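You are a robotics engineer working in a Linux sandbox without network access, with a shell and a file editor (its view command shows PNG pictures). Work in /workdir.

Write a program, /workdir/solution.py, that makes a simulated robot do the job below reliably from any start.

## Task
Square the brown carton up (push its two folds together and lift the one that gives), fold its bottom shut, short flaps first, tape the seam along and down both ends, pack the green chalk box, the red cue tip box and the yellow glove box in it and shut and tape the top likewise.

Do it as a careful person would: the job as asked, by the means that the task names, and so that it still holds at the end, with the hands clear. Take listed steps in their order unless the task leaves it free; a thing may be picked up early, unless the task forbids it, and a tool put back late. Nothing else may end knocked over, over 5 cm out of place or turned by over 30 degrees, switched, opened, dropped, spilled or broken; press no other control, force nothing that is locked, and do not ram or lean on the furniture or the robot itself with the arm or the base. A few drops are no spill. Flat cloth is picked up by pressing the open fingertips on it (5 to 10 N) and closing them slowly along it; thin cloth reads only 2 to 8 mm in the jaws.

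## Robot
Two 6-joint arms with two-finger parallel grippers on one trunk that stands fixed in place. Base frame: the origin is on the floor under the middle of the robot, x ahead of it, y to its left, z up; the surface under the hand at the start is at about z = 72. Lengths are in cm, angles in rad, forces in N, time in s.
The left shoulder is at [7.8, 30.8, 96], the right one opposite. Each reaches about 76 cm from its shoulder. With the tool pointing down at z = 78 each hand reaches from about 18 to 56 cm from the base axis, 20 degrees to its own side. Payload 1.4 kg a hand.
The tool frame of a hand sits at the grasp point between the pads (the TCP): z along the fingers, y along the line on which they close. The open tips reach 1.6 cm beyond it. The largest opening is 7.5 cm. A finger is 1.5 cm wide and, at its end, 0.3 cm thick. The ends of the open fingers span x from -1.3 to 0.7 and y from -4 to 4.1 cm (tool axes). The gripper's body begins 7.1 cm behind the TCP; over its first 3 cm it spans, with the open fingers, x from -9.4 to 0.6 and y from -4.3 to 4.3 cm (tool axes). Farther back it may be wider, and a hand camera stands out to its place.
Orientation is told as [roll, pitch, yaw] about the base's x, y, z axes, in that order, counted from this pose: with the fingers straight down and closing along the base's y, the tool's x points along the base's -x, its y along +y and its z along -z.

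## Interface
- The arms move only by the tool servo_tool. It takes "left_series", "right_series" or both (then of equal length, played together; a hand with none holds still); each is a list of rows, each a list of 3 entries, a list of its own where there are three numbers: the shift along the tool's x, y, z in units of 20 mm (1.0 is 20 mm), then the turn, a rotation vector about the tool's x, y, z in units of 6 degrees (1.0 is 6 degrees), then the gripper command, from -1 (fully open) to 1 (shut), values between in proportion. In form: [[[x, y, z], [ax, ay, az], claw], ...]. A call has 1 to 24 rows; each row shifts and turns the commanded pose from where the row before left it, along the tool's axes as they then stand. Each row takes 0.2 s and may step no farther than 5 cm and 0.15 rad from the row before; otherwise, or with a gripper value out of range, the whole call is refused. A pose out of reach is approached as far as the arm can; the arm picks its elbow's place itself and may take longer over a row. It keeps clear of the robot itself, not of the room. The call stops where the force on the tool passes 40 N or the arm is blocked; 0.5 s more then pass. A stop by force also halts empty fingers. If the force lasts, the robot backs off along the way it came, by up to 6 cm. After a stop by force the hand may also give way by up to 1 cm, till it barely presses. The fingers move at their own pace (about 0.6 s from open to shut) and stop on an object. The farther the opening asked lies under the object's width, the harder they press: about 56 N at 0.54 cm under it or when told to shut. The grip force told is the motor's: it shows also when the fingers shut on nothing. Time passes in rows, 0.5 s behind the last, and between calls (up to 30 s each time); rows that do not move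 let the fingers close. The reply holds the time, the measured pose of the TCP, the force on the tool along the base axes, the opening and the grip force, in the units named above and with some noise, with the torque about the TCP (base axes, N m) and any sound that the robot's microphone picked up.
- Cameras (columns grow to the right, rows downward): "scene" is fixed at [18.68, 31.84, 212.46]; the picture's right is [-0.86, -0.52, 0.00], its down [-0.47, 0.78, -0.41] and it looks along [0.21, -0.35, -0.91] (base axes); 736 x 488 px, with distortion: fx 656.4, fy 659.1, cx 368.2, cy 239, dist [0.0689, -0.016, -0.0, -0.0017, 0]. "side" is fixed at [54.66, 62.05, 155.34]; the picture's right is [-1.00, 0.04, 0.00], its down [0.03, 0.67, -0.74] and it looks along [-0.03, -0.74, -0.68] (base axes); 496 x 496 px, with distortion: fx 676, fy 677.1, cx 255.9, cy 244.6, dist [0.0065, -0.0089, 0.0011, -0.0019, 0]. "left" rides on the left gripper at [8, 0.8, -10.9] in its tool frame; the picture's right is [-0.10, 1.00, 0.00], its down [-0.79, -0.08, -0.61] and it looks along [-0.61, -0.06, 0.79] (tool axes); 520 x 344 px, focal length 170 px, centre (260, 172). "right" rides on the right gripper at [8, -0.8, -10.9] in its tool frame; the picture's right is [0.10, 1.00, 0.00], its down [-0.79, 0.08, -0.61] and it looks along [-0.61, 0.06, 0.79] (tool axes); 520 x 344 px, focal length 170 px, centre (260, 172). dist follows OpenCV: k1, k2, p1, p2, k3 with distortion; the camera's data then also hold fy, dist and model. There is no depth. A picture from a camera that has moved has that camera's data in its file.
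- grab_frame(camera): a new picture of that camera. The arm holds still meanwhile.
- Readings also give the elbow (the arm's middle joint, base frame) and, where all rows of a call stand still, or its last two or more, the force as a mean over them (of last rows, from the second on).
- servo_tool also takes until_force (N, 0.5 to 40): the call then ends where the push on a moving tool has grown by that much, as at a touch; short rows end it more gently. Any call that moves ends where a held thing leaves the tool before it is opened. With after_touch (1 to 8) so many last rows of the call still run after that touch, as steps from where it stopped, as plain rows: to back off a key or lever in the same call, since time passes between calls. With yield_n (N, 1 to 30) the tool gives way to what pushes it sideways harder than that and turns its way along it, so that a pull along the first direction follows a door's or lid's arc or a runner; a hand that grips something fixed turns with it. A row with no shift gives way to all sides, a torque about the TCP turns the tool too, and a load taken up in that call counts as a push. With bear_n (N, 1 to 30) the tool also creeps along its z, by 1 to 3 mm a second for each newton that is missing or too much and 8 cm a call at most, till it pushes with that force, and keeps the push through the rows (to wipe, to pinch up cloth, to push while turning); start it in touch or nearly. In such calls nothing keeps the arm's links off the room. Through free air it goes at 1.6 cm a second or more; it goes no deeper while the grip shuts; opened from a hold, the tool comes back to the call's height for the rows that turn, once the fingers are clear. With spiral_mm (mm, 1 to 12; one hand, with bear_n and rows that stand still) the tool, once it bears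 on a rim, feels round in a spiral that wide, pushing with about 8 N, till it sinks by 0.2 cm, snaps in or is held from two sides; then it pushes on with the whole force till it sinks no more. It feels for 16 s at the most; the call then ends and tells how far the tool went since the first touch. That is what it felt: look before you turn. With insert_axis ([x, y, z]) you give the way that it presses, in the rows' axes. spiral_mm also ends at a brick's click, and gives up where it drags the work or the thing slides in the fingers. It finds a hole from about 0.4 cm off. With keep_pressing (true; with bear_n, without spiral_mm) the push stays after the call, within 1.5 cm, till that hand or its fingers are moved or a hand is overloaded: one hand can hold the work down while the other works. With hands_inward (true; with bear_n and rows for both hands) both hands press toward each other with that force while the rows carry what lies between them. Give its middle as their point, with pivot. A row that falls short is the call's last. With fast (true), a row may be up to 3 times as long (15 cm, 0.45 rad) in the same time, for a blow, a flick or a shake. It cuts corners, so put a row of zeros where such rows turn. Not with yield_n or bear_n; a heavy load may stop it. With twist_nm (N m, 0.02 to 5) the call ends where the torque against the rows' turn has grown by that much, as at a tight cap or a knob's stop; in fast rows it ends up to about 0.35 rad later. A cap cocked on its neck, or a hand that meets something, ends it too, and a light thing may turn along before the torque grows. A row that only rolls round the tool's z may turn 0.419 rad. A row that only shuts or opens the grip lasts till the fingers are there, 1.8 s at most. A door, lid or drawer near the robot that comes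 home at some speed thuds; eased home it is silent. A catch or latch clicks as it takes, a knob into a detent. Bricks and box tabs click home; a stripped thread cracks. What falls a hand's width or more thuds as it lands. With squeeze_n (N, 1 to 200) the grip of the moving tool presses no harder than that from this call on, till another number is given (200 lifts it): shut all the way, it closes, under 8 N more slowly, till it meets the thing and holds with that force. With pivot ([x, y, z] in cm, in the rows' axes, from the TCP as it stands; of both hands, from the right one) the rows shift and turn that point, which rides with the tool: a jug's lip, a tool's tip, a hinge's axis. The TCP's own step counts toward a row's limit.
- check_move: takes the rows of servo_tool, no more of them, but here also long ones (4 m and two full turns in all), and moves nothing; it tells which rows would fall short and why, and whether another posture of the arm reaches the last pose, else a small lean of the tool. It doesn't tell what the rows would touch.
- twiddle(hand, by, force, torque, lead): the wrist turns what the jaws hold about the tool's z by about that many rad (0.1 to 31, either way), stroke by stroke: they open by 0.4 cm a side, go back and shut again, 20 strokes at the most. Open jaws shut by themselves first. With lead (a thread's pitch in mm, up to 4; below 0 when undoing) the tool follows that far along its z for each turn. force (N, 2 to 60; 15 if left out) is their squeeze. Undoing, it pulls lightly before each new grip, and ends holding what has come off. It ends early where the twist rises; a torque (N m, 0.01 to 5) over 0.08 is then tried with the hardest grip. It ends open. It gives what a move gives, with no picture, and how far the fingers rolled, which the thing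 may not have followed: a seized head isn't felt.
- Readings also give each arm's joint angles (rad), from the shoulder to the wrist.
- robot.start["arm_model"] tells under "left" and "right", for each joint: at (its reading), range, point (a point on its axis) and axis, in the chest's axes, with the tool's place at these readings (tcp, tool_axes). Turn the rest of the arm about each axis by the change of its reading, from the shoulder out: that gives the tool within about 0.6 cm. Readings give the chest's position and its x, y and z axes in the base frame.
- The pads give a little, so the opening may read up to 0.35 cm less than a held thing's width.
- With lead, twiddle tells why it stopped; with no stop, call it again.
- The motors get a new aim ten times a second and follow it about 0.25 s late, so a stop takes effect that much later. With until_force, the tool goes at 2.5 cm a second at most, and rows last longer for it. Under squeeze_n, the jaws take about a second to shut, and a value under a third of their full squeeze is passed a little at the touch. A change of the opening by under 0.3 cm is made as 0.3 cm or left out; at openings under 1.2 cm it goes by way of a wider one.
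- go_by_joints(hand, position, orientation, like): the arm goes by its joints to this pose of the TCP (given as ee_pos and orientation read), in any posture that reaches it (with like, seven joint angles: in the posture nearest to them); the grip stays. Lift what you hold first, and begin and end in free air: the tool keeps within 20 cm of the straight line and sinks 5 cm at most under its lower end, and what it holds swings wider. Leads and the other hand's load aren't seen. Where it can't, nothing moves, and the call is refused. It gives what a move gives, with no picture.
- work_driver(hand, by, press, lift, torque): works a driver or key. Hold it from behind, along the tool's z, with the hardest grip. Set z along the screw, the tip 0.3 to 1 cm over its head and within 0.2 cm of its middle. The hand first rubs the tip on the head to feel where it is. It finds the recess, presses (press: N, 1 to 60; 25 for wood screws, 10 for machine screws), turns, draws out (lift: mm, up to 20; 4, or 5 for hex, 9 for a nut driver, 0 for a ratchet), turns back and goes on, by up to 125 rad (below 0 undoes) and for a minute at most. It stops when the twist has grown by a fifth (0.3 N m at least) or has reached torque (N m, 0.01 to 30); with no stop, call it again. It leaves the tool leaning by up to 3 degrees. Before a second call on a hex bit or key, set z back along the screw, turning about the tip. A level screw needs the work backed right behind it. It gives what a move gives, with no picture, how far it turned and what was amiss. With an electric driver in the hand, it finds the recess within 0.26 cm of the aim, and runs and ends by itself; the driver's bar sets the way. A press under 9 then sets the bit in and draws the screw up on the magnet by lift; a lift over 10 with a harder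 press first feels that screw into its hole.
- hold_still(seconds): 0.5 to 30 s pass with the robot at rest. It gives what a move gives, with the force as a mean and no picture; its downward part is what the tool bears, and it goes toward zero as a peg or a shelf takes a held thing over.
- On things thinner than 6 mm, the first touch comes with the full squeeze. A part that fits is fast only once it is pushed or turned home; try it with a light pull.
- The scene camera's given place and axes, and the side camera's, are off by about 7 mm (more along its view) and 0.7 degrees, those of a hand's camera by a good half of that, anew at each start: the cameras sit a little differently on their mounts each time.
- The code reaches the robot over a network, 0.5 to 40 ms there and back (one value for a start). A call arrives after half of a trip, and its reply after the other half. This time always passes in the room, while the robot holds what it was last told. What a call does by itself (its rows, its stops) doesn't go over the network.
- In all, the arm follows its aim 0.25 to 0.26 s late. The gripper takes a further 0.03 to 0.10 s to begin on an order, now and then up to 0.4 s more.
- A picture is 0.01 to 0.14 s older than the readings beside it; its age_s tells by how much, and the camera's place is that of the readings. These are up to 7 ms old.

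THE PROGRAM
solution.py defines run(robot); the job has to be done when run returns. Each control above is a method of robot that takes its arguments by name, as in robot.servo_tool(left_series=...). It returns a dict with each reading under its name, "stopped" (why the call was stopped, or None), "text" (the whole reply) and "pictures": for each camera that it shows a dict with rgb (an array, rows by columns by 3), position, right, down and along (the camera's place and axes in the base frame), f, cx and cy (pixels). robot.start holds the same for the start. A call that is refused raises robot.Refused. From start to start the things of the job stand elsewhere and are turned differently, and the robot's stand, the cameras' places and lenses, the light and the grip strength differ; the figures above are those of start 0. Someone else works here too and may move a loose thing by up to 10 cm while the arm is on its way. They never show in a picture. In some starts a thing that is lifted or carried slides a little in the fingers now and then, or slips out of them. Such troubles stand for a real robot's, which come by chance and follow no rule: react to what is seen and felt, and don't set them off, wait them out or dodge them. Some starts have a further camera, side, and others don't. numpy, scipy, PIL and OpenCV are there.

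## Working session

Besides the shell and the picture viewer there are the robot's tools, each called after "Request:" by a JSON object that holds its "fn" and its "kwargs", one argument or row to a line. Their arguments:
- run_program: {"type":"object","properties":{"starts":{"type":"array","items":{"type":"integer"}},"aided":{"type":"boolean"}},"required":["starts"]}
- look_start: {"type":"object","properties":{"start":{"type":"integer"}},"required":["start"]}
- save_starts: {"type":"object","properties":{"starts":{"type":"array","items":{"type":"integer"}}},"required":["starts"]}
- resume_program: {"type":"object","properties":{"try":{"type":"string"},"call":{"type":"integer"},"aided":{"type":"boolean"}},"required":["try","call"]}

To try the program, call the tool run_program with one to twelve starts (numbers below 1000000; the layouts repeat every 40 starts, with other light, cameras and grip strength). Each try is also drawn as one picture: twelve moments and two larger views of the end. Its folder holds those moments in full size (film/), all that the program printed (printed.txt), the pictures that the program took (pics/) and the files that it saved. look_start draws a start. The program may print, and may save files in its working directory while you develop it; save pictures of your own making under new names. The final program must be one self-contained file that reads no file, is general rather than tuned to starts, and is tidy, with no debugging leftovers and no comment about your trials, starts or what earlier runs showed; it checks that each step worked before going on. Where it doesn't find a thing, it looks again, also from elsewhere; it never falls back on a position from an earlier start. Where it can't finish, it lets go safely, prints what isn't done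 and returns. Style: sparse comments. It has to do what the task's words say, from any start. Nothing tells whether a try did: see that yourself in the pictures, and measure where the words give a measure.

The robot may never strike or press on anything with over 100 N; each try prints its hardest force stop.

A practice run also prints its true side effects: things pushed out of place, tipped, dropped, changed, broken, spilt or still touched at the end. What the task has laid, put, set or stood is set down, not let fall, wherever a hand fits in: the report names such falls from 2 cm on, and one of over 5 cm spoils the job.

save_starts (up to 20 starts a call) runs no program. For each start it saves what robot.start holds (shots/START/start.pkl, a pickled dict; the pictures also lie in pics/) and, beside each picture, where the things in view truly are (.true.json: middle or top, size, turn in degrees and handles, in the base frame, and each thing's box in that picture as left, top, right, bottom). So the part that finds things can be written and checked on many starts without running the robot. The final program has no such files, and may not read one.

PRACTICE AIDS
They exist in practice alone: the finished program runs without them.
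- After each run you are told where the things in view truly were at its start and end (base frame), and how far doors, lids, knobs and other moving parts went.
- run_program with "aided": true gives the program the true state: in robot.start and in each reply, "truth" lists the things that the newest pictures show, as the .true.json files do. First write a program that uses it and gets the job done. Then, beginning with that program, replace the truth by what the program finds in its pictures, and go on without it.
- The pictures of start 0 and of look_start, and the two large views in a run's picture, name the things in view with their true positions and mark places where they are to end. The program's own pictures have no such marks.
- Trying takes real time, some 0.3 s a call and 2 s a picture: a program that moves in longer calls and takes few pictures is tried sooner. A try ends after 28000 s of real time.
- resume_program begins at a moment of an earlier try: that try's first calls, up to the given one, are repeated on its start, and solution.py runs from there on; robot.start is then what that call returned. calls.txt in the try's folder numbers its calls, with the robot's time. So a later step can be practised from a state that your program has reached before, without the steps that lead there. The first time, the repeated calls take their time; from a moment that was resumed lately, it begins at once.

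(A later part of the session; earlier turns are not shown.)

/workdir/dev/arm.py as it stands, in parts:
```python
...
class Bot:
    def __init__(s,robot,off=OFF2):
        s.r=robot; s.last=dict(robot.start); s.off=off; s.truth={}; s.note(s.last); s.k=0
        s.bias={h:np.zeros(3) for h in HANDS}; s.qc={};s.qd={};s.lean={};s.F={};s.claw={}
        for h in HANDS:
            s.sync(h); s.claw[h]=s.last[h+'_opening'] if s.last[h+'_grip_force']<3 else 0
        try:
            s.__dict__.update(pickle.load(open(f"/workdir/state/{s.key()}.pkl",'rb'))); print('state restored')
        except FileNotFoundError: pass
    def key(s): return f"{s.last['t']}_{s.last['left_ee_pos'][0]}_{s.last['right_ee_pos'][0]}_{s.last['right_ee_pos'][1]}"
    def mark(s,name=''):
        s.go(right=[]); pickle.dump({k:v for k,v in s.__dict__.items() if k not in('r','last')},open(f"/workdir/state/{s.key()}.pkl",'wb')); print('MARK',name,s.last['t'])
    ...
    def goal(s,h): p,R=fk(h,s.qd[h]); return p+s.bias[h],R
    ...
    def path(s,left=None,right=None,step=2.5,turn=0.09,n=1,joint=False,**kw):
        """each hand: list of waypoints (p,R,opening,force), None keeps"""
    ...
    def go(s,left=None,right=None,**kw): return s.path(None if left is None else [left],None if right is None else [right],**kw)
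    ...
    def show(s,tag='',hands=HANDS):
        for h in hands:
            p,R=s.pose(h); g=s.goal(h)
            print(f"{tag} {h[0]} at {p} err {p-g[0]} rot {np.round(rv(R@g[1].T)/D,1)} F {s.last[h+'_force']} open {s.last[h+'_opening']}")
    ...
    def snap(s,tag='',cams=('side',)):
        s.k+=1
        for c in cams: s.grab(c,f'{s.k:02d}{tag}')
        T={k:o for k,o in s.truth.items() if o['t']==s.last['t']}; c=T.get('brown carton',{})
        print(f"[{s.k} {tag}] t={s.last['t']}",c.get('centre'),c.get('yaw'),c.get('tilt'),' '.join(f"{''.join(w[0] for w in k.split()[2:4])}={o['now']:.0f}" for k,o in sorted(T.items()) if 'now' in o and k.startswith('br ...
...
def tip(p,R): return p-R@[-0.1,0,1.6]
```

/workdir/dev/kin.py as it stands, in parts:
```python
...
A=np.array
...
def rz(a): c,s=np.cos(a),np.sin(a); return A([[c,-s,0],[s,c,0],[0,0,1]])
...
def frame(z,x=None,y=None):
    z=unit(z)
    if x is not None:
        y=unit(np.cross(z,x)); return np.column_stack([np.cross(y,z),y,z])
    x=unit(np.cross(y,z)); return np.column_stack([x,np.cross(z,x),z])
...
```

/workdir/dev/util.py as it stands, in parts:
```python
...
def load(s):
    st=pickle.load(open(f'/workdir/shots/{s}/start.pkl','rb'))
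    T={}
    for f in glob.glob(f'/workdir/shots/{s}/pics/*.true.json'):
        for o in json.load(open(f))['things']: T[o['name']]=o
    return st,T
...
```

Request:
{"fn": "run_program", "kwargs": {
  "starts": [2],
  "aided": true
}}

```text
start 2: the program ran to its end; ended at 17 s after 18 calls; force stops 0; side effects: parcel is still touched; parcel right is still touched; picture: runs/017_start2/film.png
truly, at the start (base frame, cm): brown carton middle [49.1, -1.1, 72.2], turned -135.0 degrees; green chalk box middle [50.1, 25.5, 73.4], turned 30.0 degrees; brown carton inside top [46.0, 2.1, 79.8], turned -135.0 degrees; red cue tip box middle [65.9, 17.1, 73.5], turned -142.0 degrees; yellow glove box middle [70.9, 5.9, 73.7], turned -83.0 degrees; brown carton back bottom flap middle [32.3, -5.4, 73.1], turned to 0.0 degrees (shut 90.0, open 0.0); brown carton left bottom flap middle [45.6, 7.4, 72.8], turned to 0.0 degrees (shut 90.0, open 0.0); brown carton right bottom flap middle [30.1, -8.1, 72.4], turned to -0.0 degrees (shut 90.0, open 0.0); brown carton front bottom flap middle [42.9, 5.2, 72.2], turned to 0.0 degrees (shut 90.0, open 0.0); brown carton back wall middle [38.5, -11.7, 73.1], turned to 178.0 degrees (shut 90.0, open 0.0); red tape gun middle [19.7, -24.6, 74.9], turned -45.0 degrees; brown carton left wall middle [51.6, 1.4, 72.8], turned to 2.0 degrees (shut 90.0, open 0.0); brown carton back top flap middle [44.8, -17.9, 73.1], turned to 0.0 degrees (shut 90.0, open 0.0); brown carton front top flap middle [55.4, -7.3, 72.2], turned to 0.0 degrees (shut 90.0, open 0.0); brown carton left top flap middle [57.6, -4.6, 72.8], turned to 0.0 degrees (shut 90.0, open 0.0)
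truly, at the end (base frame, cm): brown carton middle [49.3, -1.0, 72.2], turned -135.0 degrees; green chalk box middle [50.1, 25.5, 73.4], turned 30.0 degrees; brown carton inside top [46.1, 2.1, 79.9], turned -135.0 degrees; red cue tip box middle [65.9, 17.1, 73.5], turned -142.0 degrees; yellow glove box middle [70.9, 5.9, 73.7], turned -83.0 degrees; brown carton right wall middle [36.3, -14.1, 73.8], turned to 12.1 degrees (shut 90.0, open 0.0); brown carton left wall middle [51.9, 1.6, 74.1], turned to 12.1 degrees (shut 90.0, open 0.0); brown carton left bottom flap middle [45.9, 7.6, 74.1], turned to 0.0 degrees (shut 90.0, open 0.0); red tape gun middle [19.7, -24.6, 74.9], turned -45.0 degrees; brown carton back wall middle [38.9, -11.4, 75.7], turned to 167.9 degrees (shut 90.0, open 0.0); brown carton right bottom flap middle [30.3, -8.1, 73.7], turned to -0.0 degrees (shut 90.0, open 0.0); brown carton right top flap middle [42.3, -20.1, 73.7], turned to -0.0 degrees (shut 90.0, open 0.0); brown carton left top flap middle [57.9, -4.4, 74.1], turned to 0.0 degrees (shut 90.0, open 0.0); brown carton front bottom flap middle [43.0, 5.2, 72.2], turned to 0.0 degrees (shut 90.0, open 0.0); brown carton back bottom flap middle [32.6, -5.2, 75.7], turned to 0.0 degrees (shut 90.0, open 0.0); brown carton back top flap middle [45.2, -17.7, 75.7], turned to 0.0 degrees (shut 90.0, open 0.0)
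truly, parts that move: brown carton back bottom flap turns from 90 (shut) to 0 (open) degrees: 0 at the start, 0 to 0 on the way, 0 at the end; brown carton left bottom flap turns from 90 (shut) to 0 (open) degrees: 0 at the start, 0 to 0 on the way, 0 at the end; brown carton right bottom flap turns from 90 (shut) to 0 (open) degrees: -0 at the start, -0 to -0 on the way, -0 at the end; brown carton front bottom flap turns from 90 (shut) to 0 (open) degrees: 0 at the start, 0 to 0 on the way, 0 at the end; brown carton back wall turns from 90 (shut) to 0 (open) degrees: 178 at the start, 167.9 to 178 on the way, 167.9 at the end; brown carton left wall turns from 90 (shut) to 0 (open) degrees: 2 at the start, 2 to 12.1 on the way, 12.1 at the end; brown carton back top flap turns from 90 (shut) to 0 (open) degrees: 0 at the start, 0 to 0 on the way, 0 at the end; brown carton front top flap turns from 90 (shut) to 0 (open) degrees: 0 at the start, 0 to 0 on the way, 0 at the end
UNREACHABLE left [58.12  9.21 75.54] [ 0.2   1.56  0.24  1.1   0.86 -0.2 ] -0.15366878341021248
UNREACHABLE left [57.37  9.36 71.94] [ 0.2   1.63  0.24  1.03  0.86 -0.2 ] -0.017497472653354863
touch left 0.44 [0.   0.   0.44] [-0.7, 0.3, 2.6]
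touch right 0.02 [0.   0.   0.02] [-4.5, -5.3, 30.8]
72.09423435706194 72.50116100893432
at l at [56.07  8.28 73.57] err [ 0.06  0.18 -0.17] rot [-0.2 -0.1  0.2] F [15.3, 3.4, 0.5] open 0.0
at r at [ 30.47 -19.48  74.3 ] err [0.14 0.24 0.22] rot [ 0.9 -0.2 -0.1] F [-6.8, -5.1, 3.1] open 0.0
72.03593314907856 72.67535761423134
[1 ] t=9.8 [49.2, -1.0, 72.2] -135.0 0 bb=0 bt=0 bw=178 fb=0 ft=0 lb=0 lt=0 lw=2 rb=-0 rw=2
MARK  10.6
at l at [55.49  7.64 73.62] err [-0.52 -0.46 -0.12] rot [-0.7  0.6 -0.5] F [11.4, 14.6, 1.2] open 0.0
at r at [ 30.87 -19.19  74.42] err [0.54 0.53 0.34] rot [ 1.4 -0.9 -0.1] F [-17.7, -16.0, 5.0] open 0.0
[2 ] t=13.4 [49.2, -1.0, 72.2] -135.0 0 bb=0 bt=0 bw=178 fb=0 ft=0 lb=0 lt=0 lw=2 rb=-0 rw=2
1 l at [55.49  7.63 73.62] err [-0.52 -0.47 -0.12] rot [-0.7  0.6 -0.5] F [7.5, 15.4, 1.8] open 0.0
1 r at [ 30.92 -19.18  74.97] err [ 0.58  0.54 -0.11] rot [ 1.5 -1.2 -0.1] F [-13.2, -15.6, -5.8] open 0.0
[3 ] t=14.4 [49.2, -1.0, 72.3] -135.0 1 bb=0 bt=0 bw=178 fb=0 ft=0 lb=0 lt=0 lw=2 rb=-0 rw=2
2 l at [55.48  7.62 73.62] err [-0.53 -0.48 -0.12] rot [-0.7  0.6 -0.5] F [8.0, 15.5, 1.1] open 0.0
2 r at [ 30.99 -19.16  75.97] err [ 0.66  0.57 -0.11] rot [ 1.6 -1.7 -0.1] F [-14.2, -14.0, -5.2] open 0.0
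[4 ] t=15.4 [49.3, -1.0, 72.2] -135.0 0 bb=0 bt=-0 bw=172 fb=0 ft=0 lb=0 lt=0 lw=8 rb=-0 rw=8
3 l at [55.47  7.61 73.62] err [-0.54 -0.49 -0.12] rot [-0.7  0.6 -0.5] F [8.5, 13.7, 0.7] open 0.0
3 r at [ 31.13 -19.14  77.02] err [ 0.8   0.58 -0.06] rot [ 1.7 -2.1 -0.1] F [-14.2, -13.7, -4.7] open 0.0
[5 ] t=16.4 [49.3, -1.0, 72.2] -135.0 0 bb=0 bt=-0 bw=168 fb=0 ft=0 lb=0 lt=0 lw=12 rb=-0 rt=-0 rw=12
MARK  17.1
```

```bash
cd /workdir
cat > solution.py <<'EOF'
import sys,os,time
sys.path.insert(0,'/workdir/dev')
from arm import *
def run(robot):
    b=Bot(robot)
    c=A([49.3,-1.0,72.]); e=rz(-135*D)@[1,0,0]; t=np.cross(Z,e)
    RR=frame(-Z-0.15*e,x=-t); B=c+11*e+.4*Z
    def arc(a,r=15,dn=1.2): return tip(B+r*(e*np.cos(a*D)+Z*np.sin(a*D))+.3*e-dn*Z,RR)
    for a,F in ((20,12),(30,7),(45,4),(60,3),(75,2),(90,1)):
        b.go(right=[arc(a),None,None,-F*e],left=[None,None,None,F*e-3*Z],step=1.5); b.show(a); b.snap()
    b.mark()
    for a in (80,70,60,50,40):
        b.go(right=[arc(a),None,None,0*e],step=1.5); b.show(a,['right']); b.snap()
EOF
```

```text
(no output)
```

Request:
{"fn": "resume_program", "kwargs": {
  "try": "017_start2",
  "call": 18,
  "aided": true
}}

```text
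start 2: the program ran to its end; ended at 31 s after 23 calls; force stops 0; side effects: parcel is still touched; picture: runs/018_start2/film.png
truly, at the start (base frame, cm): brown carton middle [49.1, -1.1, 72.2], turned -135.0 degrees; green chalk box middle [50.1, 25.5, 73.4], turned 30.0 degrees; brown carton inside top [46.0, 2.1, 79.8], turned -135.0 degrees; red cue tip box middle [65.9, 17.1, 73.5], turned -142.0 degrees; yellow glove box middle [70.9, 5.9, 73.7], turned -83.0 degrees; brown carton back bottom flap middle [32.3, -5.4, 73.1], turned to 0.0 degrees (shut 90.0, open 0.0); brown carton left bottom flap middle [45.6, 7.4, 72.8], turned to 0.0 degrees (shut 90.0, open 0.0); brown carton right bottom flap middle [30.1, -8.1, 72.4], turned to -0.0 degrees (shut 90.0, open 0.0); brown carton front bottom flap middle [42.9, 5.2, 72.2], turned to 0.0 degrees (shut 90.0, open 0.0); brown carton back wall middle [38.5, -11.7, 73.1], turned to 178.0 degrees (shut 90.0, open 0.0); red tape gun middle [19.7, -24.6, 74.9], turned -45.0 degrees; brown carton left wall middle [51.6, 1.4, 72.8], turned to 2.0 degrees (shut 90.0, open 0.0); brown carton back top flap middle [44.8, -17.9, 73.1], turned to 0.0 degrees (shut 90.0, open 0.0); brown carton front top flap middle [55.4, -7.3, 72.2], turned to 0.0 degrees (shut 90.0, open 0.0); brown carton left top flap middle [57.6, -4.6, 72.8], turned to 0.0 degrees (shut 90.0, open 0.0)
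truly, at the end (base frame, cm): brown carton middle [45.9, -3.2, 72.2], turned -137.0 degrees; green chalk box middle [50.1, 25.5, 73.4], turned 30.0 degrees; brown carton inside top [42.9, 0.1, 79.9], turned -137.0 degrees; red cue tip box middle [65.9, 17.1, 73.5], turned -142.0 degrees; yellow glove box middle [70.9, 5.9, 73.7], turned -83.0 degrees; brown carton left wall middle [48.5, -0.8, 73.0], turned to 3.6 degrees (shut 90.0, open 0.0); brown carton back wall middle [34.9, -13.3, 73.5], turned to 176.4 degrees (shut 90.0, open 0.0); brown carton left bottom flap middle [42.7, 5.5, 73.0], turned to 0.0 degrees (shut 90.0, open 0.0); brown carton back top flap middle [40.9, -19.8, 73.5], turned to 0.0 degrees (shut 90.0, open 0.0); brown carton left top flap middle [54.2, -7.0, 73.0], turned to -0.0 degrees (shut 90.0, open 0.0); brown carton front bottom flap middle [39.9, 3.4, 72.2], turned to 0.1 degrees (shut 90.0, open 0.0); brown carton back bottom flap middle [28.8, -6.8, 73.5], turned to 0.0 degrees (shut 90.0, open 0.0); brown carton right bottom flap middle [26.5, -9.4, 72.6], turned to -0.0 degrees (shut 90.0, open 0.0); brown carton front top flap middle [51.9, -9.7, 72.2], turned to 0.1 degrees (shut 90.0, open 0.0); red tape gun middle [19.7, -24.6, 74.9], turned -45.0 degrees; carton leaflet middle [67.8, -30.3, 85.3], turned -135.0 degrees
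truly, parts that move: brown carton back bottom flap turns from 90 (shut) to 0 (open) degrees: 0 at the start, 0 to 0 on the way, 0 at the end; brown carton left bottom flap turns from 90 (shut) to 0 (open) degrees: 0 at the start, 0 to 0 on the way, 0 at the end; brown carton right bottom flap turns from 90 (shut) to 0 (open) degrees: -0 at the start, -0 to -0 on the way, -0 at the end; brown carton front bottom flap turns from 90 (shut) to 0 (open) degrees: 0 at the start, 0 to 0.1 on the way, 0.1 at the end; brown carton back wall turns from 90 (shut) to 0 (open) degrees: 178 at the start, 160.8 to 178 on the way, 176.4 at the end; brown carton left wall turns from 90 (shut) to 0 (open) degrees: 2 at the start, 2 to 19.2 on the way, 3.6 at the end; brown carton back top flap turns from 90 (shut) to 0 (open) degrees: 0 at the start, 0 to 0 on the way, 0 at the end; brown carton front top flap turns from 90 (shut) to 0 (open) degrees: 0 at the start, 0 to 0.1 on the way, 0.1 at the end
 -134.0 0 bb=0 bt=0 bw=162 fb=0 ft=0 lb=0 lt=0 lw=18 rb=-0 rt=-0
30 l at [52.59  5.69 73.05] err [ 0.45 -0.24 -0.14] rot [-0.7 -0.6  0.6] F [-5.9, 1.0, 2.6] open 0.0
30 r at [ 38.66 -14.92  82.9 ] err [6.77 3.35 2.62] rot [  8.9 -14.8  -1.5] F [-5.4, -2.8, 2.4] open 0.0
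[2 ] t=21.2 [45.4, -3.5, 72.2] -137.0 0 bb=0 bt=0 bw=176 fb=0 ft=0 lb=0 lt=-0 lw=4 rb=-0 rt=0
45 l at [52.75  6.   73.01] err [ 0.6   0.08 -0.18] rot [-0.6 -0.7  1. ] F [-3.3, 1.0, 2.2] open 0.0
45 r at [ 38.54 -14.03  85.18] err [4.97 2.56 1.79] rot [  8.1 -12.1  -1.1] F [1.1, -2.1, -2.7] open 0.0
[3 ] t=22.4 [45.4, -3.5, 72.2] -137.0 0 bb=0 bt=0 bw=176 fb=0 ft=0 lb=0 lt=-0 lw=4 rb=-0
60 l at [53.    5.98 72.99] err [ 0.85  0.06 -0.2 ] rot [-0.6 -1.1  1. ] F [-2.7, 0.1, 2.6] open 0.0
60 r at [ 39.92 -12.28  88.03] err [4.15 2.11 2.26] rot [  7.6 -11.3  -0.8] F [-5.2, -2.9, -0.5] open 0.0
[4 ] t=23.5 [45.6, -3.5, 72.2] -137.0 0 bb=0 bt=0 bw=176 fb=0 ft=0 lb=0 lt=-0 lw=4 rb=-0
75 l at [53.05  6.05 73.02] err [ 0.9   0.13 -0.17] rot [-0.5 -1.1  1.2] F [-5.9, 0.1, 2.8] open 0.0
75 r at [41.74 -9.99 89.75] err [3.41 1.84 2.48] rot [  6.5 -10.   -0.7] F [-7.0, -4.0, -0.7] open 0.0
[5 ] t=24.7 [45.6, -3.5, 72.2] -137.0 0 bb=0 bt=0 bw=176 fb=0 ft=0 lb=0 lt=-0 lw=4 rb=-0
90 l at [53.37  6.3  73.02] err [ 1.22  0.38 -0.18] rot [-0.7 -1.5  1.6] F [2.6, -1.4, 2.6] open 0.0
90 r at [43.89 -7.79 90.52] err [2.82 1.3  2.74] rot [ 5.5 -8.7 -0.6] F [-6.8, -4.5, -1.0] open 0.0
[6 ] t=25.9 [45.8, -3.2, 72.2] -137.0 0 bb=0 bt=0 bw=176 fb=0 ft=0 lb=0 lt=-0 lw=4 rb=-0
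MARK  26.6
80 r at [ 41.27 -10.27  88.92] err [2.04 0.66 1.37] rot [ 3.6 -5.4 -1. ] F [6.2, 3.0, 0.5] open 0.0
[7 ] t=27.6 [45.9, -3.2, 72.2] -137.0 0 bb=0 bt=0 bw=176 fb=0 ft=0 lb=0 lt=-0 lw=4 rb=-0
70 r at [ 39.6  -11.92  88.1 ] err [2.15 0.8  1.22] rot [ 3.5 -5.6 -0.8] F [5.7, 3.6, -0.8] open 0.0
[8 ] t=28.6 [45.9, -3.2, 72.2] -137.0 0 bb=0 bt=0 bw=176 fb=0 ft=0 lb=0 lt=-0 lw=4 rb=-0
60 r at [ 38.06 -13.52  86.66] err [2.29 0.87 0.89] rot [ 3.2 -5.6 -0.8] F [6.2, 3.0, 0.0] open 0.0
[9 ] t=29.5 [45.9, -3.2, 72.2] -137.0 0 bb=0 bt=0 bw=176 fb=0 ft=0 lb=0 lt=-0 lw=4 rb=-0
50 r at [ 36.51 -14.83  84.89] err [2.26 1.07 0.61] rot [ 3.5 -5.2 -1. ] F [6.6, 2.2, -1.7] open 0.0
[10 ] t=30.5 [45.9, -3.2, 72.2] -137.0 0 bb=0 bt=0 bw=176 fb=0 ft=0 lb=0 lt=-0 lw=4 rb=-0
40 r at [ 35.42 -15.88  82.98] err [2.47 1.34 0.56] rot [ 3.9 -5.4 -0.8] F [3.7, 2.5, -0.6] open 0.0
[11 ] t=31.4 [45.9, -3.2, 72.2] -137.0 0 bb=0 bt=0 bw=176 fb=0 ft=0 lb=0 lt=-0 lw=4 rb=-0
```

```bash
cd /workdir; head -5 runs/018_start2/printed.txt; cat runs/018_start2/calls.txt | tail -26 | head -12; ls runs/018_start2 runs/018_start2/pics | head -40; python3 - <<'EOF'
import pickle
for k in (1,2,7):
    import glob
    f=sorted(glob.glob('/workdir/runs/018_start2/*_side.pkl'))[k-1]
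    d=pickle.load(open(f,'rb')); print(f,d['read']['text'][:900]); print()
EOF
```

```text
STOP stopped in row 8 (right hand): the arm was blocked; the commanded pose is now the measured one
20 l at [52.15  5.92 73.19] err [0. 0. 0.] rot [0. 0. 0.] F [8.7, 11.2, 1.1] open 0.0
20 r at [ 28.4  -20.89  78.69] err [0. 0. 0.] rot [0. 0. 0.] F [-6.4, -8.0, 6.2] open 0.0
[1 ] t=19.3 [45.5, -3.1, 72.2] -134.0 0 bb=0 bt=0 bw=162 fb=0 ft=0 lb=0 lt=0 lw=18 rb=-0 rt=-0
30 l at [52.59  5.69 73.05] err [ 0.45 -0.24 -0.14] rot [-0.7 -0.6  0.6] F [-5.9, 1.0, 2.6] open 0.0
16 16.4 s servo_tool
17 16.4 s grab_frame
18 17.1 s servo_tool
19 19.3 s servo_tool
20 19.3 s grab_frame
21 21.2 s servo_tool
22 21.2 s grab_frame
23 22.4 s servo_tool
24 22.4 s grab_frame
25 23.5 s servo_tool
26 23.6 s grab_frame
27 24.7 s servo_tool
runs/018_start2:
01_side.pkl
02_side.pkl
03_side.pkl
04_side.pkl
05_side.pkl
06_side.pkl
07_side.pkl
08_side.pkl
09_side.pkl
10_side.pkl
11_side.pkl
calls.txt
film
film.png
pics
printed.txt
solution.py

runs/018_start2/pics:
024_side.json
024_side.png
026_side.json
026_side.png
028_side.json
028_side.png
030_side.json
030_side.png
033_side.json
033_side.png
035_side.json
035_side.png
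038_side.json
038_side.png
040_side.json
040_side.png
042_side.json
042_side.png
045_side.json
045_side.png
/workdir/runs/018_start2/01_side.pkl t: 19.3
left_ee_pos: [52.59, 5.35, 73.99]
left_orientation: [-0.744, -0.274, -0.351]
left_force: [8.7, 11.2, 1.1]
left_moment: [0.33, -0.39, 0.03]
left_opening: 0.0
left_grip_force: 46.2
left_joint angles: [0.276, 1.349, 0.0, 0.768, 0.82, 0.81, -0.101]
left_elbow: [32.7, 22.49, 101.81]
right_ee_pos: [28.47, -20.8, 78.55]
right_orientation: [0.07, 0.005, -0.806]
right_force: [-6.4, -8.0, 6.2]
right_moment: [0.08, -0.01, -0.09]
right_opening: 0.0
right_grip_force: 40.0
right_joint angles: [0.204, 0.243, 0.0, 2.428, 0.415, 1.531, 1.012]
right_elbow: [14.2, -28.29, 121.59]
left joints allow a turn about the tool's z of: [1.92, -2.094]
right joints allow a turn about the tool's z of: [0.873, -3.316]
chest position: [0.01, 0.01, 95.99]
chest axes: [[1.0, 0.0009, 0.0001], [-0.0009, 1.0, 0.0001], [-0.0001, -0.0001, 1.0]]
stops so far: 1
stopped in row 8 (right hand): the arm was blocked; the com

/workdir/runs/018_start2/02_side.pkl t: 21.2
left_ee_pos: [53.03, 5.12, 73.87]
left_orientation: [-0.752, -0.288, -0.339]
left_force: [-5.9, 1.0, 2.6]
left_moment: [0.07, -0.17, -0.04]
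left_opening: 0.0
left_grip_force: 45.6
left_joint angles: [0.272, 1.356, 0.0, 0.763, 0.794, 0.803, -0.087]
left_elbow: [32.8, 22.51, 101.61]
right_ee_pos: [38.73, -14.78, 82.63]
right_orientation: [0.365, -0.058, -0.841]
right_force: [-5.4, -2.8, 2.4]
right_moment: [-0.14, 0.1, 0.04]
right_opening: 0.0
right_grip_force: 40.1
right_joint angles: [0.274, 0.297, 0.0, 2.197, 0.295, 1.463, 1.126]
right_elbow: [15.28, -27.39, 121.18]
left joints allow a turn about the tool's z of: [1.92, -2.094]
right joints allow a turn about the tool's z of: [0.873, -3.316]
chest position: [0.0, -0.01, 95.99]
chest axes: [[1.0, 0.0, 0.0], [0.0, 1.0, 0.0], [0.0, 0.0, 1.0]]
stops so far: 1

/workdir/runs/018_start2/07_side.pkl t: 27.6
left_ee_pos: [53.84, 5.77, 73.83]
left_orientation: [-0.747, -0.304, -0.323]
left_force: [3.5, -1.8, 2.9]
left_moment: [-0.01, 0.1, 0.02]
left_opening: 0.0
left_grip_force: 46.2
left_joint angles: [0.258, 1.365, 0.0, 0.747, 0.787, 0.806, -0.086]
left_elbow: [32.89, 22.91, 101.41]
right_ee_pos: [41.3, -10.12, 88.63]
right_orientation: [0.181, -0.017, -0.824]
right_force: [6.2, 3.0, 0.5]
right_moment: [-0.01, 0.1, -0.09]
right_opening: 0.0
right_grip_force: 40.3
right_joint angles: [0.391, 0.449, 0.0, 1.663, 0.855, 1.524, 1.218]
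right_elbow: [18.4, -24.9, 119.8]
right joints allow a turn about the tool's z of: [0.698, -3.316]
chest position: [-0.01, -0.01, 95.99]
chest axes: [[1.0, 0.0, 0.0001], [0.0, 1.0, 0.0], [-0.0001, 0.0, 1.0]]
stops so far: 1
```

```bash
cd /workdir; ls state; python3 - <<'EOF'
s=open('/workdir/dev/arm.py').read()
a=s.index("        try:\n            s.__dict__"); b=s.index("    def key(s)")
s=s[:a]+'''        import glob
        k=A(s.key().split('_'),float); F=[(abs(A(f.split('/')[-1][:-4].split('_'),float)-k).max(),f) for f in glob.glob('/workdir/state/*.pkl')]
        if s.last['t']>0:
            d,f=min(F); print('state',f,d); assert d<0.5; s.__dict__.update(pickle.load(open(f,'rb')))
'''+s[b:]
open('/workdir/dev/arm.py','w').write(s)
s=open('/workdir/solution.py').read()
s=s.replace("dn=1.2","dn=1.6").replace("((20,12),(30,7),(45,4),(60,3),(75,2),(90,1))","((18,13),(28,8),(45,5),(60,4),(75,3),(90,2))").replace("for a in (80,70,60,50,40)","for a in (80,70,60)")
open('/workdir/solution.py','w').write(s)
EOF
```

```text
10.6_56.52_30.52_-19.38.pkl
11.5_35.31_52.39_-16.57.pkl
12.8_39.24_47.08_-13.58.pkl
16.6_34.71_50.97_-16.75.pkl
17.1_55.91_31.18_-19.04.pkl
26.6_53.82_43.69_-7.75.pkl
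6.4_58.07_29.54_-20.35.pkl
6.5_57.82_30.47_-19.65.pkl
7.0_46.69_38.75_-27.14.pkl
7.5_45.54_37.17_-28.3.pkl
7.9_39.51_50.39_-14.63.pkl
```

Request:
{"fn": "resume_program", "kwargs": {
  "try": "017_start2",
  "call": 18,
  "aided": true
}}

```text
start 2: the program ran to its end; ended at 29 s after 19 calls; force stops 0; side effects: parcel right is still touched; parcel left is still touched; picture: runs/019_start2/film.png
truly, at the start (base frame, cm): brown carton middle [49.1, -1.1, 72.2], turned -135.0 degrees; green chalk box middle [50.1, 25.5, 73.4], turned 30.0 degrees; brown carton inside top [46.0, 2.1, 79.8], turned -135.0 degrees; red cue tip box middle [65.9, 17.1, 73.5], turned -142.0 degrees; yellow glove box middle [70.9, 5.9, 73.7], turned -83.0 degrees; brown carton back bottom flap middle [32.3, -5.4, 73.1], turned to 0.0 degrees (shut 90.0, open 0.0); brown carton left bottom flap middle [45.6, 7.4, 72.8], turned to 0.0 degrees (shut 90.0, open 0.0); brown carton right bottom flap middle [30.1, -8.1, 72.4], turned to -0.0 degrees (shut 90.0, open 0.0); brown carton front bottom flap middle [42.9, 5.2, 72.2], turned to 0.0 degrees (shut 90.0, open 0.0); brown carton back wall middle [38.5, -11.7, 73.1], turned to 178.0 degrees (shut 90.0, open 0.0); red tape gun middle [19.7, -24.6, 74.9], turned -45.0 degrees; brown carton left wall middle [51.6, 1.4, 72.8], turned to 2.0 degrees (shut 90.0, open 0.0); brown carton back top flap middle [44.8, -17.9, 73.1], turned to 0.0 degrees (shut 90.0, open 0.0); brown carton front top flap middle [55.4, -7.3, 72.2], turned to 0.0 degrees (shut 90.0, open 0.0); brown carton left top flap middle [57.6, -4.6, 72.8], turned to 0.0 degrees (shut 90.0, open 0.0)
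truly, at the end (base frame, cm): brown carton middle [49.5, -0.9, 72.2], turned -135.0 degrees; green chalk box middle [50.1, 25.5, 73.4], turned 30.0 degrees; brown carton inside top [46.3, 2.3, 79.9], turned -135.0 degrees; red cue tip box middle [65.9, 17.1, 73.5], turned -142.0 degrees; yellow glove box middle [70.9, 5.9, 73.7], turned -83.0 degrees; brown carton left wall middle [54.5, 4.2, 78.8], turned to 57.4 degrees (shut 90.0, open 0.0); brown carton right wall middle [38.7, -11.7, 78.6], turned to 57.4 degrees (shut 90.0, open 0.0); brown carton left bottom flap middle [48.5, 10.2, 78.8], turned to 0.0 degrees (shut 90.0, open 0.0); brown carton right bottom flap middle [32.7, -5.7, 78.6], turned to -0.0 degrees (shut 90.0, open 0.0); brown carton back wall middle [43.8, -6.6, 85.2], turned to 122.6 degrees (shut 90.0, open 0.0); brown carton right top flap middle [44.8, -17.6, 78.6], turned to -0.0 degrees (shut 90.0, open 0.0); brown carton left top flap middle [60.5, -1.8, 78.8], turned to -0.0 degrees (shut 90.0, open 0.0); brown carton front bottom flap middle [43.2, 5.4, 72.2], turned to 0.2 degrees (shut 90.0, open 0.0); brown carton back bottom flap middle [37.5, -0.3, 85.2], turned to 0.0 degrees (shut 90.0, open 0.0); brown carton back top flap middle [50.1, -12.9, 85.2], turned to 0.0 degrees (shut 90.0, open 0.0); brown carton front top flap middle [55.8, -7.1, 72.2], turned to 0.0 degrees (shut 90.0, open 0.0)
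truly, parts that move: brown carton back bottom flap turns from 90 (shut) to 0 (open) degrees: 0 at the start, 0 to 0 on the way, 0 at the end; brown carton left bottom flap turns from 90 (shut) to 0 (open) degrees: 0 at the start, 0 to 0 on the way, 0 at the end; brown carton right bottom flap turns from 90 (shut) to 0 (open) degrees: -0 at the start, -0 to -0 on the way, -0 at the end; brown carton front bottom flap turns from 90 (shut) to 0 (open) degrees: 0 at the start, 0 to 0.2 on the way, 0.2 at the end; brown carton back wall turns from 90 (shut) to 0 (open) degrees: 178 at the start, 88.4 to 178 on the way, 122.6 at the end; brown carton left wall turns from 90 (shut) to 0 (open) degrees: 2 at the start, 2 to 91.6 on the way, 57.4 at the end; brown carton back top flap turns from 90 (shut) to 0 (open) degrees: 0 at the start, 0 to 0 on the way, 0 at the end; brown carton front top flap turns from 90 (shut) to 0 (open) degrees: 0 at the start, 0 to 0 on the way, 0 at the end
_31.18_-19.04.pkl 0.020000000000003126
18 l at [55.69  7.94 73.56] err [-0.32 -0.16 -0.17] rot [-0.4  0.3 -0.2] F [6.0, 10.7, 1.5] open 0.0
18 r at [ 30.9  -19.12  77.05] err [-0.09  0.06  0.03] rot [ 0.7 -0.6 -0.1] F [-14.1, -12.0, 2.7] open 0.0
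[6 ] t=19.1 [49.2, -1.0, 72.2] -135.0 0 bb=0 bt=0 bw=168 fb=0 lb=0 lt=0 lw=12 rb=-0 rt=-0 rw=12
28 l at [55.8   8.17 73.56] err [-0.21  0.07 -0.18] rot [-0.1  0.3  0. ] F [0.6, 6.0, 1.4] open 0.0
28 r at [ 30.94 -18.83  78.92] err [-0.77 -0.38 -0.51] rot [-0.6  1.4 -0.2] F [-6.4, -7.7, -3.2] open 0.0
[7 ] t=20.5 [49.2, -1.0, 72.7] -135.0 3 bb=0 bt=0 bw=167 fb=0 lb=0 lt=0 lw=13 rb=-0 rt=-0 rw=13
45 l at [55.97  8.3  73.55] err [-0.04  0.19 -0.18] rot [ 0.1 -0.1  0.2] F [6.6, 5.4, 1.6] open 0.0
45 r at [ 31.18 -18.1   82.06] err [-2.39 -1.52 -0.93] rot [-3.6  4.7  0.6] F [-5.4, -7.1, -4.0] open 0.0
[8 ] t=21.7 [49.2, -0.8, 73.6] -136.0 8 bb=0 bt=0 bw=167 fb=0 lb=0 lt=0 lw=13 rb=-0 rt=-0 rw=13
60 l at [56.35  8.55 73.55] err [ 0.34  0.45 -0.19] rot [ 0.9 -0.9  0.6] F [1.8, 4.3, 2.0] open 0.0
60 r at [ 31.76 -16.98  84.52] err [-4.01 -2.59 -0.85] rot [-5.8  8.3  1. ] F [-12.3, -10.6, 2.2] open 0.0
[9 ] t=22.9 [49.5, -0.4, 74.3] -137.0 11 bb=0 bt=0 bw=166 fb=0 ft=0 lb=0 lt=0 lw=14 rb=-0 rt=-0 rw=14
75 l at [56.37  8.59 73.55] err [ 0.36  0.49 -0.19] rot [ 0.9 -0.9  0.6] F [-4.3, 3.9, 4.2] open 0.0
75 r at [ 37.31 -12.54  87.59] err [-1.02 -0.7   0.72] rot [-1.4  1.3  0.4] F [-7.2, -5.2, 2.0] open 0.0
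[10 ] t=24.0 [49.4, -0.8, 72.3] -135.0 0 bb=0 bt=0 bw=110 fb=0 ft=0 lb=0 lt=-0 lw=70 rb=-0 rt=-0 rw=70
90 l at [56.39  8.6  73.59] err [ 0.38  0.5  -0.15] rot [ 1.1 -0.9  0.6] F [14.6, 1.5, 1.9] open 0.0
90 r at [41.34 -9.03 87.54] err [0.27 0.06 0.16] rot [ 0.4 -1.5 -0.3] F [-9.2, -5.8, -0.8] open 0.0
[11 ] t=25.3 [49.5, -1.0, 72.3] -134.0 1 bb=0 bt=0 bw=88 fb=0 ft=0 lb=0 lt=-0 lw=92 rb=-0 rt=-0 rw=92
MARK  26.1
80 r at [ 38.66 -11.35  86.48] err [-0.57 -0.42 -0.67] rot [-1.1  1.7 -0.1] F [5.3, 3.4, -0.3] open 0.0
[12 ] t=27.0 [49.4, -0.9, 72.4] -135.0 0 bb=0 bt=0 bw=102 fb=0 ft=0 lb=0 lt=-0 lw=78 rb=-0 rt=-0 rw=78
70 r at [ 36.83 -13.18  85.87] err [-0.61 -0.47 -0.61] rot [-1.3  1.7 -0.2] F [4.3, 2.4, -0.6] open 0.0
[13 ] t=28.0 [49.4, -0.9, 72.5] -135.0 1 bb=0 bt=0 bw=114 fb=0 ft=0 lb=0 lt=-0 lw=66 rb=-0 rt=-0 rw=66
60 r at [ 35.21 -14.72  84.93] err [-0.56 -0.32 -0.44] rot [-1.2  1.4 -0.2] F [5.6, 3.2, -0.9] open 0.0
[14 ] t=29.1 [49.5, -0.9, 72.2] -135.0 0 bb=0 bt=0 bw=123 fb=0 ft=0 lb=0 lt=-0 lw=57 rb=-0 rt=-0 rw=57
```

```bash
cd /workdir; grep -n "26.1" runs/019_start2/calls.txt; cat > solution.py <<'EOF'
import sys,os,time
sys.path.insert(0,'/workdir/dev')
from arm import *
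def run(robot):
    b=Bot(robot)
    c=A([49.5,-1.0,72.]); e=rz(-135*D)@[1,0,0]; t=np.cross(Z,e)
    B=c+11*e+.4*Z
    def arc(a,r=13.4):
        R=frame(-Z-(0.15+max(0,a-70)/90)*e,x=-t); u=e*np.cos(a*D)+Z*np.sin(a*D); n=e*np.sin(a*D)-Z*np.cos(a*D)
        return [tip(B+r*u+.7*n if a>75 else B+15*u+.3*e-1.6*Z,R),R]
    RL=frame(-Z+1.0*t,x=-t); pin=c-4*e-10.5*t+.4*Z
    b.go(right=[None,None,None,0*e],left=[b.goal('left')[0]-2*e+6*Z,None,None,0*e]); b.snap()
    b.path(left=[[tip(pin-8*t-9*e+5*Z,RL),RL],[tip(pin-6*t+3*Z,RL)],[tip(pin+1*Z,RL)]]); b.go(left=[tip(pin,RL),None,None,-6*Z],step=.5); b.show(); b.snap()
    b.mark()
    def back(a0):
        b.path(right=[arc(a)+[None,0*e] for a in range(a0,49,-10)]); b.go(right=[b.goal('right')[0]+4*e]); b.snap('rest')
    back(80); robot.hold_still(seconds=10); b.go(right=[]); b.snap('later')
    for top,wait in ((90,20),(110,0),(130,0),(150,0)):
        b.path(right=[arc(a)+[None,-2*e] for a in range(50,top+1,10)]); b.snap(f'at{top}')
        if wait: robot.hold_still(seconds=wait)
        back(top)
EOF
```

```text
31:31 26.1 s servo_tool
```

Request:
{"fn": "resume_program", "kwargs": {
  "try": "019_start2",
  "call": 31,
  "aided": true
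}}

```text
start 2: the program ran to its end; ended at 98 s after 33 calls; force stops 0; side effects: parcel left bottom is still touched; picture: runs/020_start2/film.png
truly, at the start (base frame, cm): brown carton middle [49.1, -1.1, 72.2], turned -135.0 degrees; green chalk box middle [50.1, 25.5, 73.4], turned 30.0 degrees; brown carton inside top [46.0, 2.1, 79.8], turned -135.0 degrees; red cue tip box middle [65.9, 17.1, 73.5], turned -142.0 degrees; yellow glove box middle [70.9, 5.9, 73.7], turned -83.0 degrees; brown carton back bottom flap middle [32.3, -5.4, 73.1], turned to 0.0 degrees (shut 90.0, open 0.0); brown carton left bottom flap middle [45.6, 7.4, 72.8], turned to 0.0 degrees (shut 90.0, open 0.0); brown carton right bottom flap middle [30.1, -8.1, 72.4], turned to -0.0 degrees (shut 90.0, open 0.0); brown carton front bottom flap middle [42.9, 5.2, 72.2], turned to 0.0 degrees (shut 90.0, open 0.0); brown carton back wall middle [38.5, -11.7, 73.1], turned to 178.0 degrees (shut 90.0, open 0.0); red tape gun middle [19.7, -24.6, 74.9], turned -45.0 degrees; brown carton left wall middle [51.6, 1.4, 72.8], turned to 2.0 degrees (shut 90.0, open 0.0); brown carton back top flap middle [44.8, -17.9, 73.1], turned to 0.0 degrees (shut 90.0, open 0.0); brown carton front top flap middle [55.4, -7.3, 72.2], turned to 0.0 degrees (shut 90.0, open 0.0); brown carton left top flap middle [57.6, -4.6, 72.8], turned to 0.0 degrees (shut 90.0, open 0.0)
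truly, at the end (base frame, cm): brown carton middle [49.1, -3.6, 72.2], turned -135.0 degrees; green chalk box middle [50.1, 25.5, 73.4], turned 30.0 degrees; brown carton inside top [45.9, -0.5, 79.9], turned -135.0 degrees; red cue tip box middle [65.9, 17.1, 73.5], turned -142.0 degrees; yellow glove box middle [70.9, 5.9, 73.7], turned -83.0 degrees; brown carton left bottom flap middle [45.5, 4.9, 72.8], turned to 0.4 degrees (shut 90.0, open 0.0); brown carton front bottom flap middle [42.8, 2.6, 72.2], turned to -0.0 degrees (shut 90.0, open 0.0); brown carton left wall middle [51.5, -1.1, 72.8], turned to 2.0 degrees (shut 90.0, open 0.0); brown carton back wall middle [38.5, -14.3, 73.1], turned to 178.0 degrees (shut 90.0, open 0.0); brown carton back bottom flap middle [32.2, -8.0, 73.1], turned to 0.5 degrees (shut 90.0, open 0.0); red tape gun middle [19.7, -24.6, 74.9], turned -45.0 degrees; brown carton back top flap middle [44.8, -20.5, 73.1], turned to 0.1 degrees (shut 90.0, open 0.0); brown carton left top flap middle [57.6, -7.1, 72.8], turned to 0.0 degrees (shut 90.0, open 0.0); brown carton front top flap middle [55.4, -9.9, 72.2], turned to 0.4 degrees (shut 90.0, open 0.0); carton leaflet middle [67.8, -30.3, 85.3], turned -135.0 degrees; cracked collar middle [7.4, -51.3, 72.9], turned -135.0 degrees
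truly, parts that move: brown carton back bottom flap turns from 90 (shut) to 0 (open) degrees: 0 at the start, 0 to 4 on the way, 0.5 at the end; brown carton left bottom flap turns from 90 (shut) to 0 (open) degrees: 0 at the start, 0 to 7.5 on the way, 0.4 at the end; brown carton right bottom flap turns from 90 (shut) to 0 (open) degrees: -0 at the start, -0.1 to -0 on the way, -0.1 at the end; brown carton front bottom flap turns from 90 (shut) to 0 (open) degrees: 0 at the start, -4.3 to 0.2 on the way, -0 at the end; brown carton back wall turns from 90 (shut) to 0 (open) degrees: 178 at the start, 88.4 to 178 on the way, 178 at the end; brown carton left wall turns from 90 (shut) to 0 (open) degrees: 2 at the start, 2 to 91.6 on the way, 2 at the end; brown carton back top flap turns from 90 (shut) to 0 (open) degrees: 0 at the start, 0 to 0.1 on the way, 0.1 at the end; brown carton front top flap turns from 90 (shut) to 0 (open) degrees: 0 at the start, 0 to 1.1 on the way, 0.4 at the end
state /workdir/state/26.1_56.84_41.35_-8.87.pkl 0.01999999999999602
UNREACHABLE left [57.42  9.52 79.74] [ 0.19  1.49  0.24  1.17  0.86 -0.21] -0.04372753948646988
[12 ] t=27.3 [50.2, 1.0, 74.5] -133.0 12 bb=0 bt=0 bw=89 fb=0 ft=0 lb=0 lt=-0 lw=91 rb=-0 rt=-0 rw=91
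 l at [49.07 13.59 76.61] err [5.01 3.49 3.15] rot [  3.6 -10.9   7. ] F [-4.2, 16.1, 17.4] open 0.0
 r at [ 38.63 -13.17  86.93] err [-2.45 -4.08 -0.45] rot [-9.8  5.6 -0.4] F [-3.4, -8.3, 4.8] open 0.0
[13 ] t=32.2 [51.6, -0.3, 72.2] -134.0 0 bb=4 bt=0 bw=118 fb=-1 ft=1 lb=6 lt=0 lw=62 rb=-0 rt=0 rw=62
MARK  33.0
[14 rest] t=36.1 [49.1, -3.6, 72.2] -135.0 0 bb=0 bt=0 bw=178 fb=0 ft=0 lb=0 lt=0 lw=2 rb=-0 rt=-0 rw=2
[15 later] t=47.4 [49.1, -3.6, 72.2] -135.0 0 bb=0 bt=0 bw=178 fb=0 ft=0 lb=0 lt=0 lw=2 rb=-0 rw=2
[16 at90] t=49.9 [49.1, -3.6, 72.2] -135.0 0 bb=0 bt=0 bw=178 fb=-0 ft=0 lb=0 lt=0 lw=2 rb=-0 rw=2
[17 rest] t=74.0 [49.1, -3.6, 72.2] -135.0 0 bb=0 bt=0 bw=178 fb=-0 ft=0 lb=0 lt=0 lw=2 rb=-0 rw=2
[18 at110] t=77.1 [49.1, -3.6, 72.2] -135.0 0 bb=0 bt=0 bw=178 fb=-0 ft=0 lb=0 lt=0 lw=2 rb=-0 rw=2
[19 rest] t=81.2 [49.1, -3.6, 72.2] -135.0 0 bb=0 bt=0 bw=178 fb=-0 ft=0 lb=0 lt=0 lw=2 rb=-0 rw=2
[20 at130] t=84.8 [49.1, -3.6, 72.2] -135.0 0 bb=0 bt=0 bw=178 fb=-0 ft=0 lb=0 lt=0 lw=2 rb=-0 rw=2
[21 rest] t=89.3 [49.1, -3.6, 72.2] -135.0 0 bb=0 bt=0 bw=178 fb=-0 ft=0 lb=0 lt=0 lw=2 rb=-0 rw=2
[22 at150] t=93.4 [49.1, -3.6, 72.2] -135.0 0 bb=0 bt=0 bw=178 fb=-0 ft=0 lb=0 lt=0 lw=2 rb=-0 rw=2
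[23 rest] t=98.3 [49.1, -3.6, 72.2] -135.0 0 bb=0 bt=0 bw=178 fb=-0 ft=0 lb=0 lt=0 lw=2 rb=-0 rw=2
```

```bash
cd /workdir; cat > solution.py <<'EOF'
import sys,os,time
sys.path.insert(0,'/workdir/dev')
from arm import *
def run(robot):
    b=Bot(robot)
    c=A([49.5,-1.0,72.]); e=rz(-135*D)@[1,0,0]; t=np.cross(Z,e)
    B=c+11*e+.4*Z; R=frame(-Z-0.15*e,x=-t)
    def arc(a): return [tip(B+15*(e*np.cos(a*D)+Z*np.sin(a*D))+.3*e-1.8*Z,R),R]
    def back(a0):
        for a in range(a0-20,20,-20):
            b.path(right=[arc(x)+[None,0*e] for x in (a+10,a)],step=1.); b.snap(f'back{a}')
            if b.truth['brown carton left wall']['now']>a+6: break
        return a
    a=back(90); robot.hold_still(seconds=10); b.go(right=[]); b.snap('later')
    for top,wait in ((90,30),(100,0)):
        b.path(right=[arc(x)+[None,-(8 if x<40 else 3)*e] for x in range(a,top+1,10)],step=1); b.snap(f'at{top}')
        if wait: robot.hold_still(seconds=wait)
        a=back(top)
EOF
```

```text
(no output)
```

Request:
{"fn": "resume_program", "kwargs": {
  "try": "019_start2",
  "call": 31,
  "aided": true
}}

```text
start 2: the program ran to its end; ended at 97 s after 28 calls; force stops 0; side effects: none; picture: runs/021_start2/film.png
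truly, at the start (base frame, cm): brown carton middle [49.1, -1.1, 72.2], turned -135.0 degrees; green chalk box middle [50.1, 25.5, 73.4], turned 30.0 degrees; brown carton inside top [46.0, 2.1, 79.8], turned -135.0 degrees; red cue tip box middle [65.9, 17.1, 73.5], turned -142.0 degrees; yellow glove box middle [70.9, 5.9, 73.7], turned -83.0 degrees; brown carton back bottom flap middle [32.3, -5.4, 73.1], turned to 0.0 degrees (shut 90.0, open 0.0); brown carton left bottom flap middle [45.6, 7.4, 72.8], turned to 0.0 degrees (shut 90.0, open 0.0); brown carton right bottom flap middle [30.1, -8.1, 72.4], turned to -0.0 degrees (shut 90.0, open 0.0); brown carton front bottom flap middle [42.9, 5.2, 72.2], turned to 0.0 degrees (shut 90.0, open 0.0); brown carton back wall middle [38.5, -11.7, 73.1], turned to 178.0 degrees (shut 90.0, open 0.0); red tape gun middle [19.7, -24.6, 74.9], turned -45.0 degrees; brown carton left wall middle [51.6, 1.4, 72.8], turned to 2.0 degrees (shut 90.0, open 0.0); brown carton back top flap middle [44.8, -17.9, 73.1], turned to 0.0 degrees (shut 90.0, open 0.0); brown carton front top flap middle [55.4, -7.3, 72.2], turned to 0.0 degrees (shut 90.0, open 0.0); brown carton left top flap middle [57.6, -4.6, 72.8], turned to 0.0 degrees (shut 90.0, open 0.0)
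truly, at the end (base frame, cm): brown carton middle [49.1, -0.8, 72.2], turned -135.0 degrees; green chalk box middle [50.1, 25.5, 73.4], turned 30.0 degrees; brown carton inside top [45.9, 2.4, 79.8], turned -135.0 degrees; red cue tip box middle [65.9, 17.1, 73.5], turned -142.0 degrees; yellow glove box middle [70.9, 5.9, 73.7], turned -83.0 degrees; brown carton left wall middle [53.2, 3.3, 77.8], turned to 44.7 degrees (shut 90.0, open 0.0); brown carton right wall middle [37.4, -12.4, 77.5], turned to 44.7 degrees (shut 90.0, open 0.0); brown carton left bottom flap middle [47.2, 9.3, 77.8], turned to 0.0 degrees (shut 90.0, open 0.0); brown carton right bottom flap middle [31.4, -6.4, 77.5], turned to -0.0 degrees (shut 90.0, open 0.0); brown carton right top flap middle [43.4, -18.4, 77.5], turned to -0.0 degrees (shut 90.0, open 0.0); brown carton left top flap middle [59.2, -2.7, 77.8], turned to 0.0 degrees (shut 90.0, open 0.0); brown carton back wall middle [41.5, -8.3, 83.1], turned to 135.3 degrees (shut 90.0, open 0.0); brown carton front bottom flap middle [42.8, 5.5, 72.2], turned to 0.2 degrees (shut 90.0, open 0.0); brown carton back bottom flap middle [35.3, -2.0, 83.1], turned to 0.0 degrees (shut 90.0, open 0.0); red tape gun middle [19.7, -24.6, 74.9], turned -45.0 degrees; brown carton back top flap middle [47.8, -14.6, 83.1], turned to 0.0 degrees (shut 90.0, open 0.0)
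truly, parts that move: brown carton back bottom flap turns from 90 (shut) to 0 (open) degrees: 0 at the start, 0 to 0 on the way, 0 at the end; brown carton left bottom flap turns from 90 (shut) to 0 (open) degrees: 0 at the start, 0 to 0 on the way, 0 at the end; brown carton right bottom flap turns from 90 (shut) to 0 (open) degrees: -0 at the start, -0 to -0 on the way, -0 at the end; brown carton front bottom flap turns from 90 (shut) to 0 (open) degrees: 0 at the start, 0 to 0.2 on the way, 0.2 at the end; brown carton back wall turns from 90 (shut) to 0 (open) degrees: 178 at the start, 79.6 to 178 on the way, 135.3 at the end; brown carton left wall turns from 90 (shut) to 0 (open) degrees: 2 at the start, 2 to 100.4 on the way, 44.7 at the end; brown carton back top flap turns from 90 (shut) to 0 (open) degrees: 0 at the start, 0 to 0 on the way, 0 at the end; brown carton front top flap turns from 90 (shut) to 0 (open) degrees: 0 at the start, 0 to 0.1 on the way, 0.1 at the end
state /workdir/state/26.1_56.84_41.35_-8.87.pkl 0.01999999999999602
[12 back70] t=27.8 [49.5, -0.9, 72.4] -135.0 1 bb=0 bt=0 bw=112 fb=0 ft=0 lb=0 lt=-0 lw=68 rb=-0 rt=-0 rw=68
[13 back50] t=29.6 [49.5, -0.9, 72.2] -135.0 0 bb=0 bt=0 bw=132 fb=0 ft=0 lb=0 lt=-0 lw=48 rb=-0 rt=-0 rw=48
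[14 back30] t=31.3 [49.5, -0.9, 72.2] -135.0 0 bb=0 bt=0 bw=145 fb=0 lb=0 lt=-0 lw=35 rb=-0 rt=-0 rw=35
[15 later] t=42.6 [49.5, -0.9, 72.2] -135.0 0 bb=0 bt=0 bw=145 fb=0 lb=0 lt=0 lw=35 rb=-0 rt=-0 rw=35
[16 at90] t=48.7 [49.4, -1.0, 72.8] -135.0 2 bb=0 bt=0 bw=88 fb=0 ft=0 lb=0 lt=0 lw=92 rb=-0 rt=-0 rw=92
[17 back70] t=81.1 [49.4, -0.9, 72.3] -135.0 1 bb=0 bt=0 bw=111 fb=0 ft=0 lb=0 lt=0 lw=69 rb=-0 rt=-0 rw=69
[18 back50] t=82.9 [49.3, -0.9, 72.2] -135.0 0 bb=0 bt=0 bw=131 fb=0 ft=0 lb=0 lt=0 lw=49 rb=-0 rt=-0 rw=49
[19 back30] t=84.7 [49.4, -0.9, 72.2] -135.0 0 bb=0 bw=137 fb=0 ft=0 lb=0 lt=0 lw=43 rb=-0 rt=-0 rw=43
[20 at100] t=91.4 [48.7, -1.6, 72.6] -134.0 0 bb=0 bt=0 bw=80 fb=0 ft=0 lb=0 lt=0 lw=100 rb=-0 rt=-0 rw=100
[21 back80] t=93.1 [49.1, -0.8, 72.2] -135.0 0 bb=0 bt=0 bw=100 fb=0 ft=0 lb=0 lt=0 lw=80 rb=-0 rt=-0 rw=80
[22 back60] t=94.9 [49.1, -0.8, 72.2] -135.0 0 bb=0 bt=0 bw=120 fb=0 ft=0 lb=0 lt=0 lw=60 rb=-0 rt=-0 rw=60
[23 back40] t=96.7 [49.1, -0.8, 72.2] -135.0 0 bb=0 bt=0 bw=135 fb=0 ft=0 lb=0 lt=0 lw=45 rb=-0 rt=-0 rw=45
```

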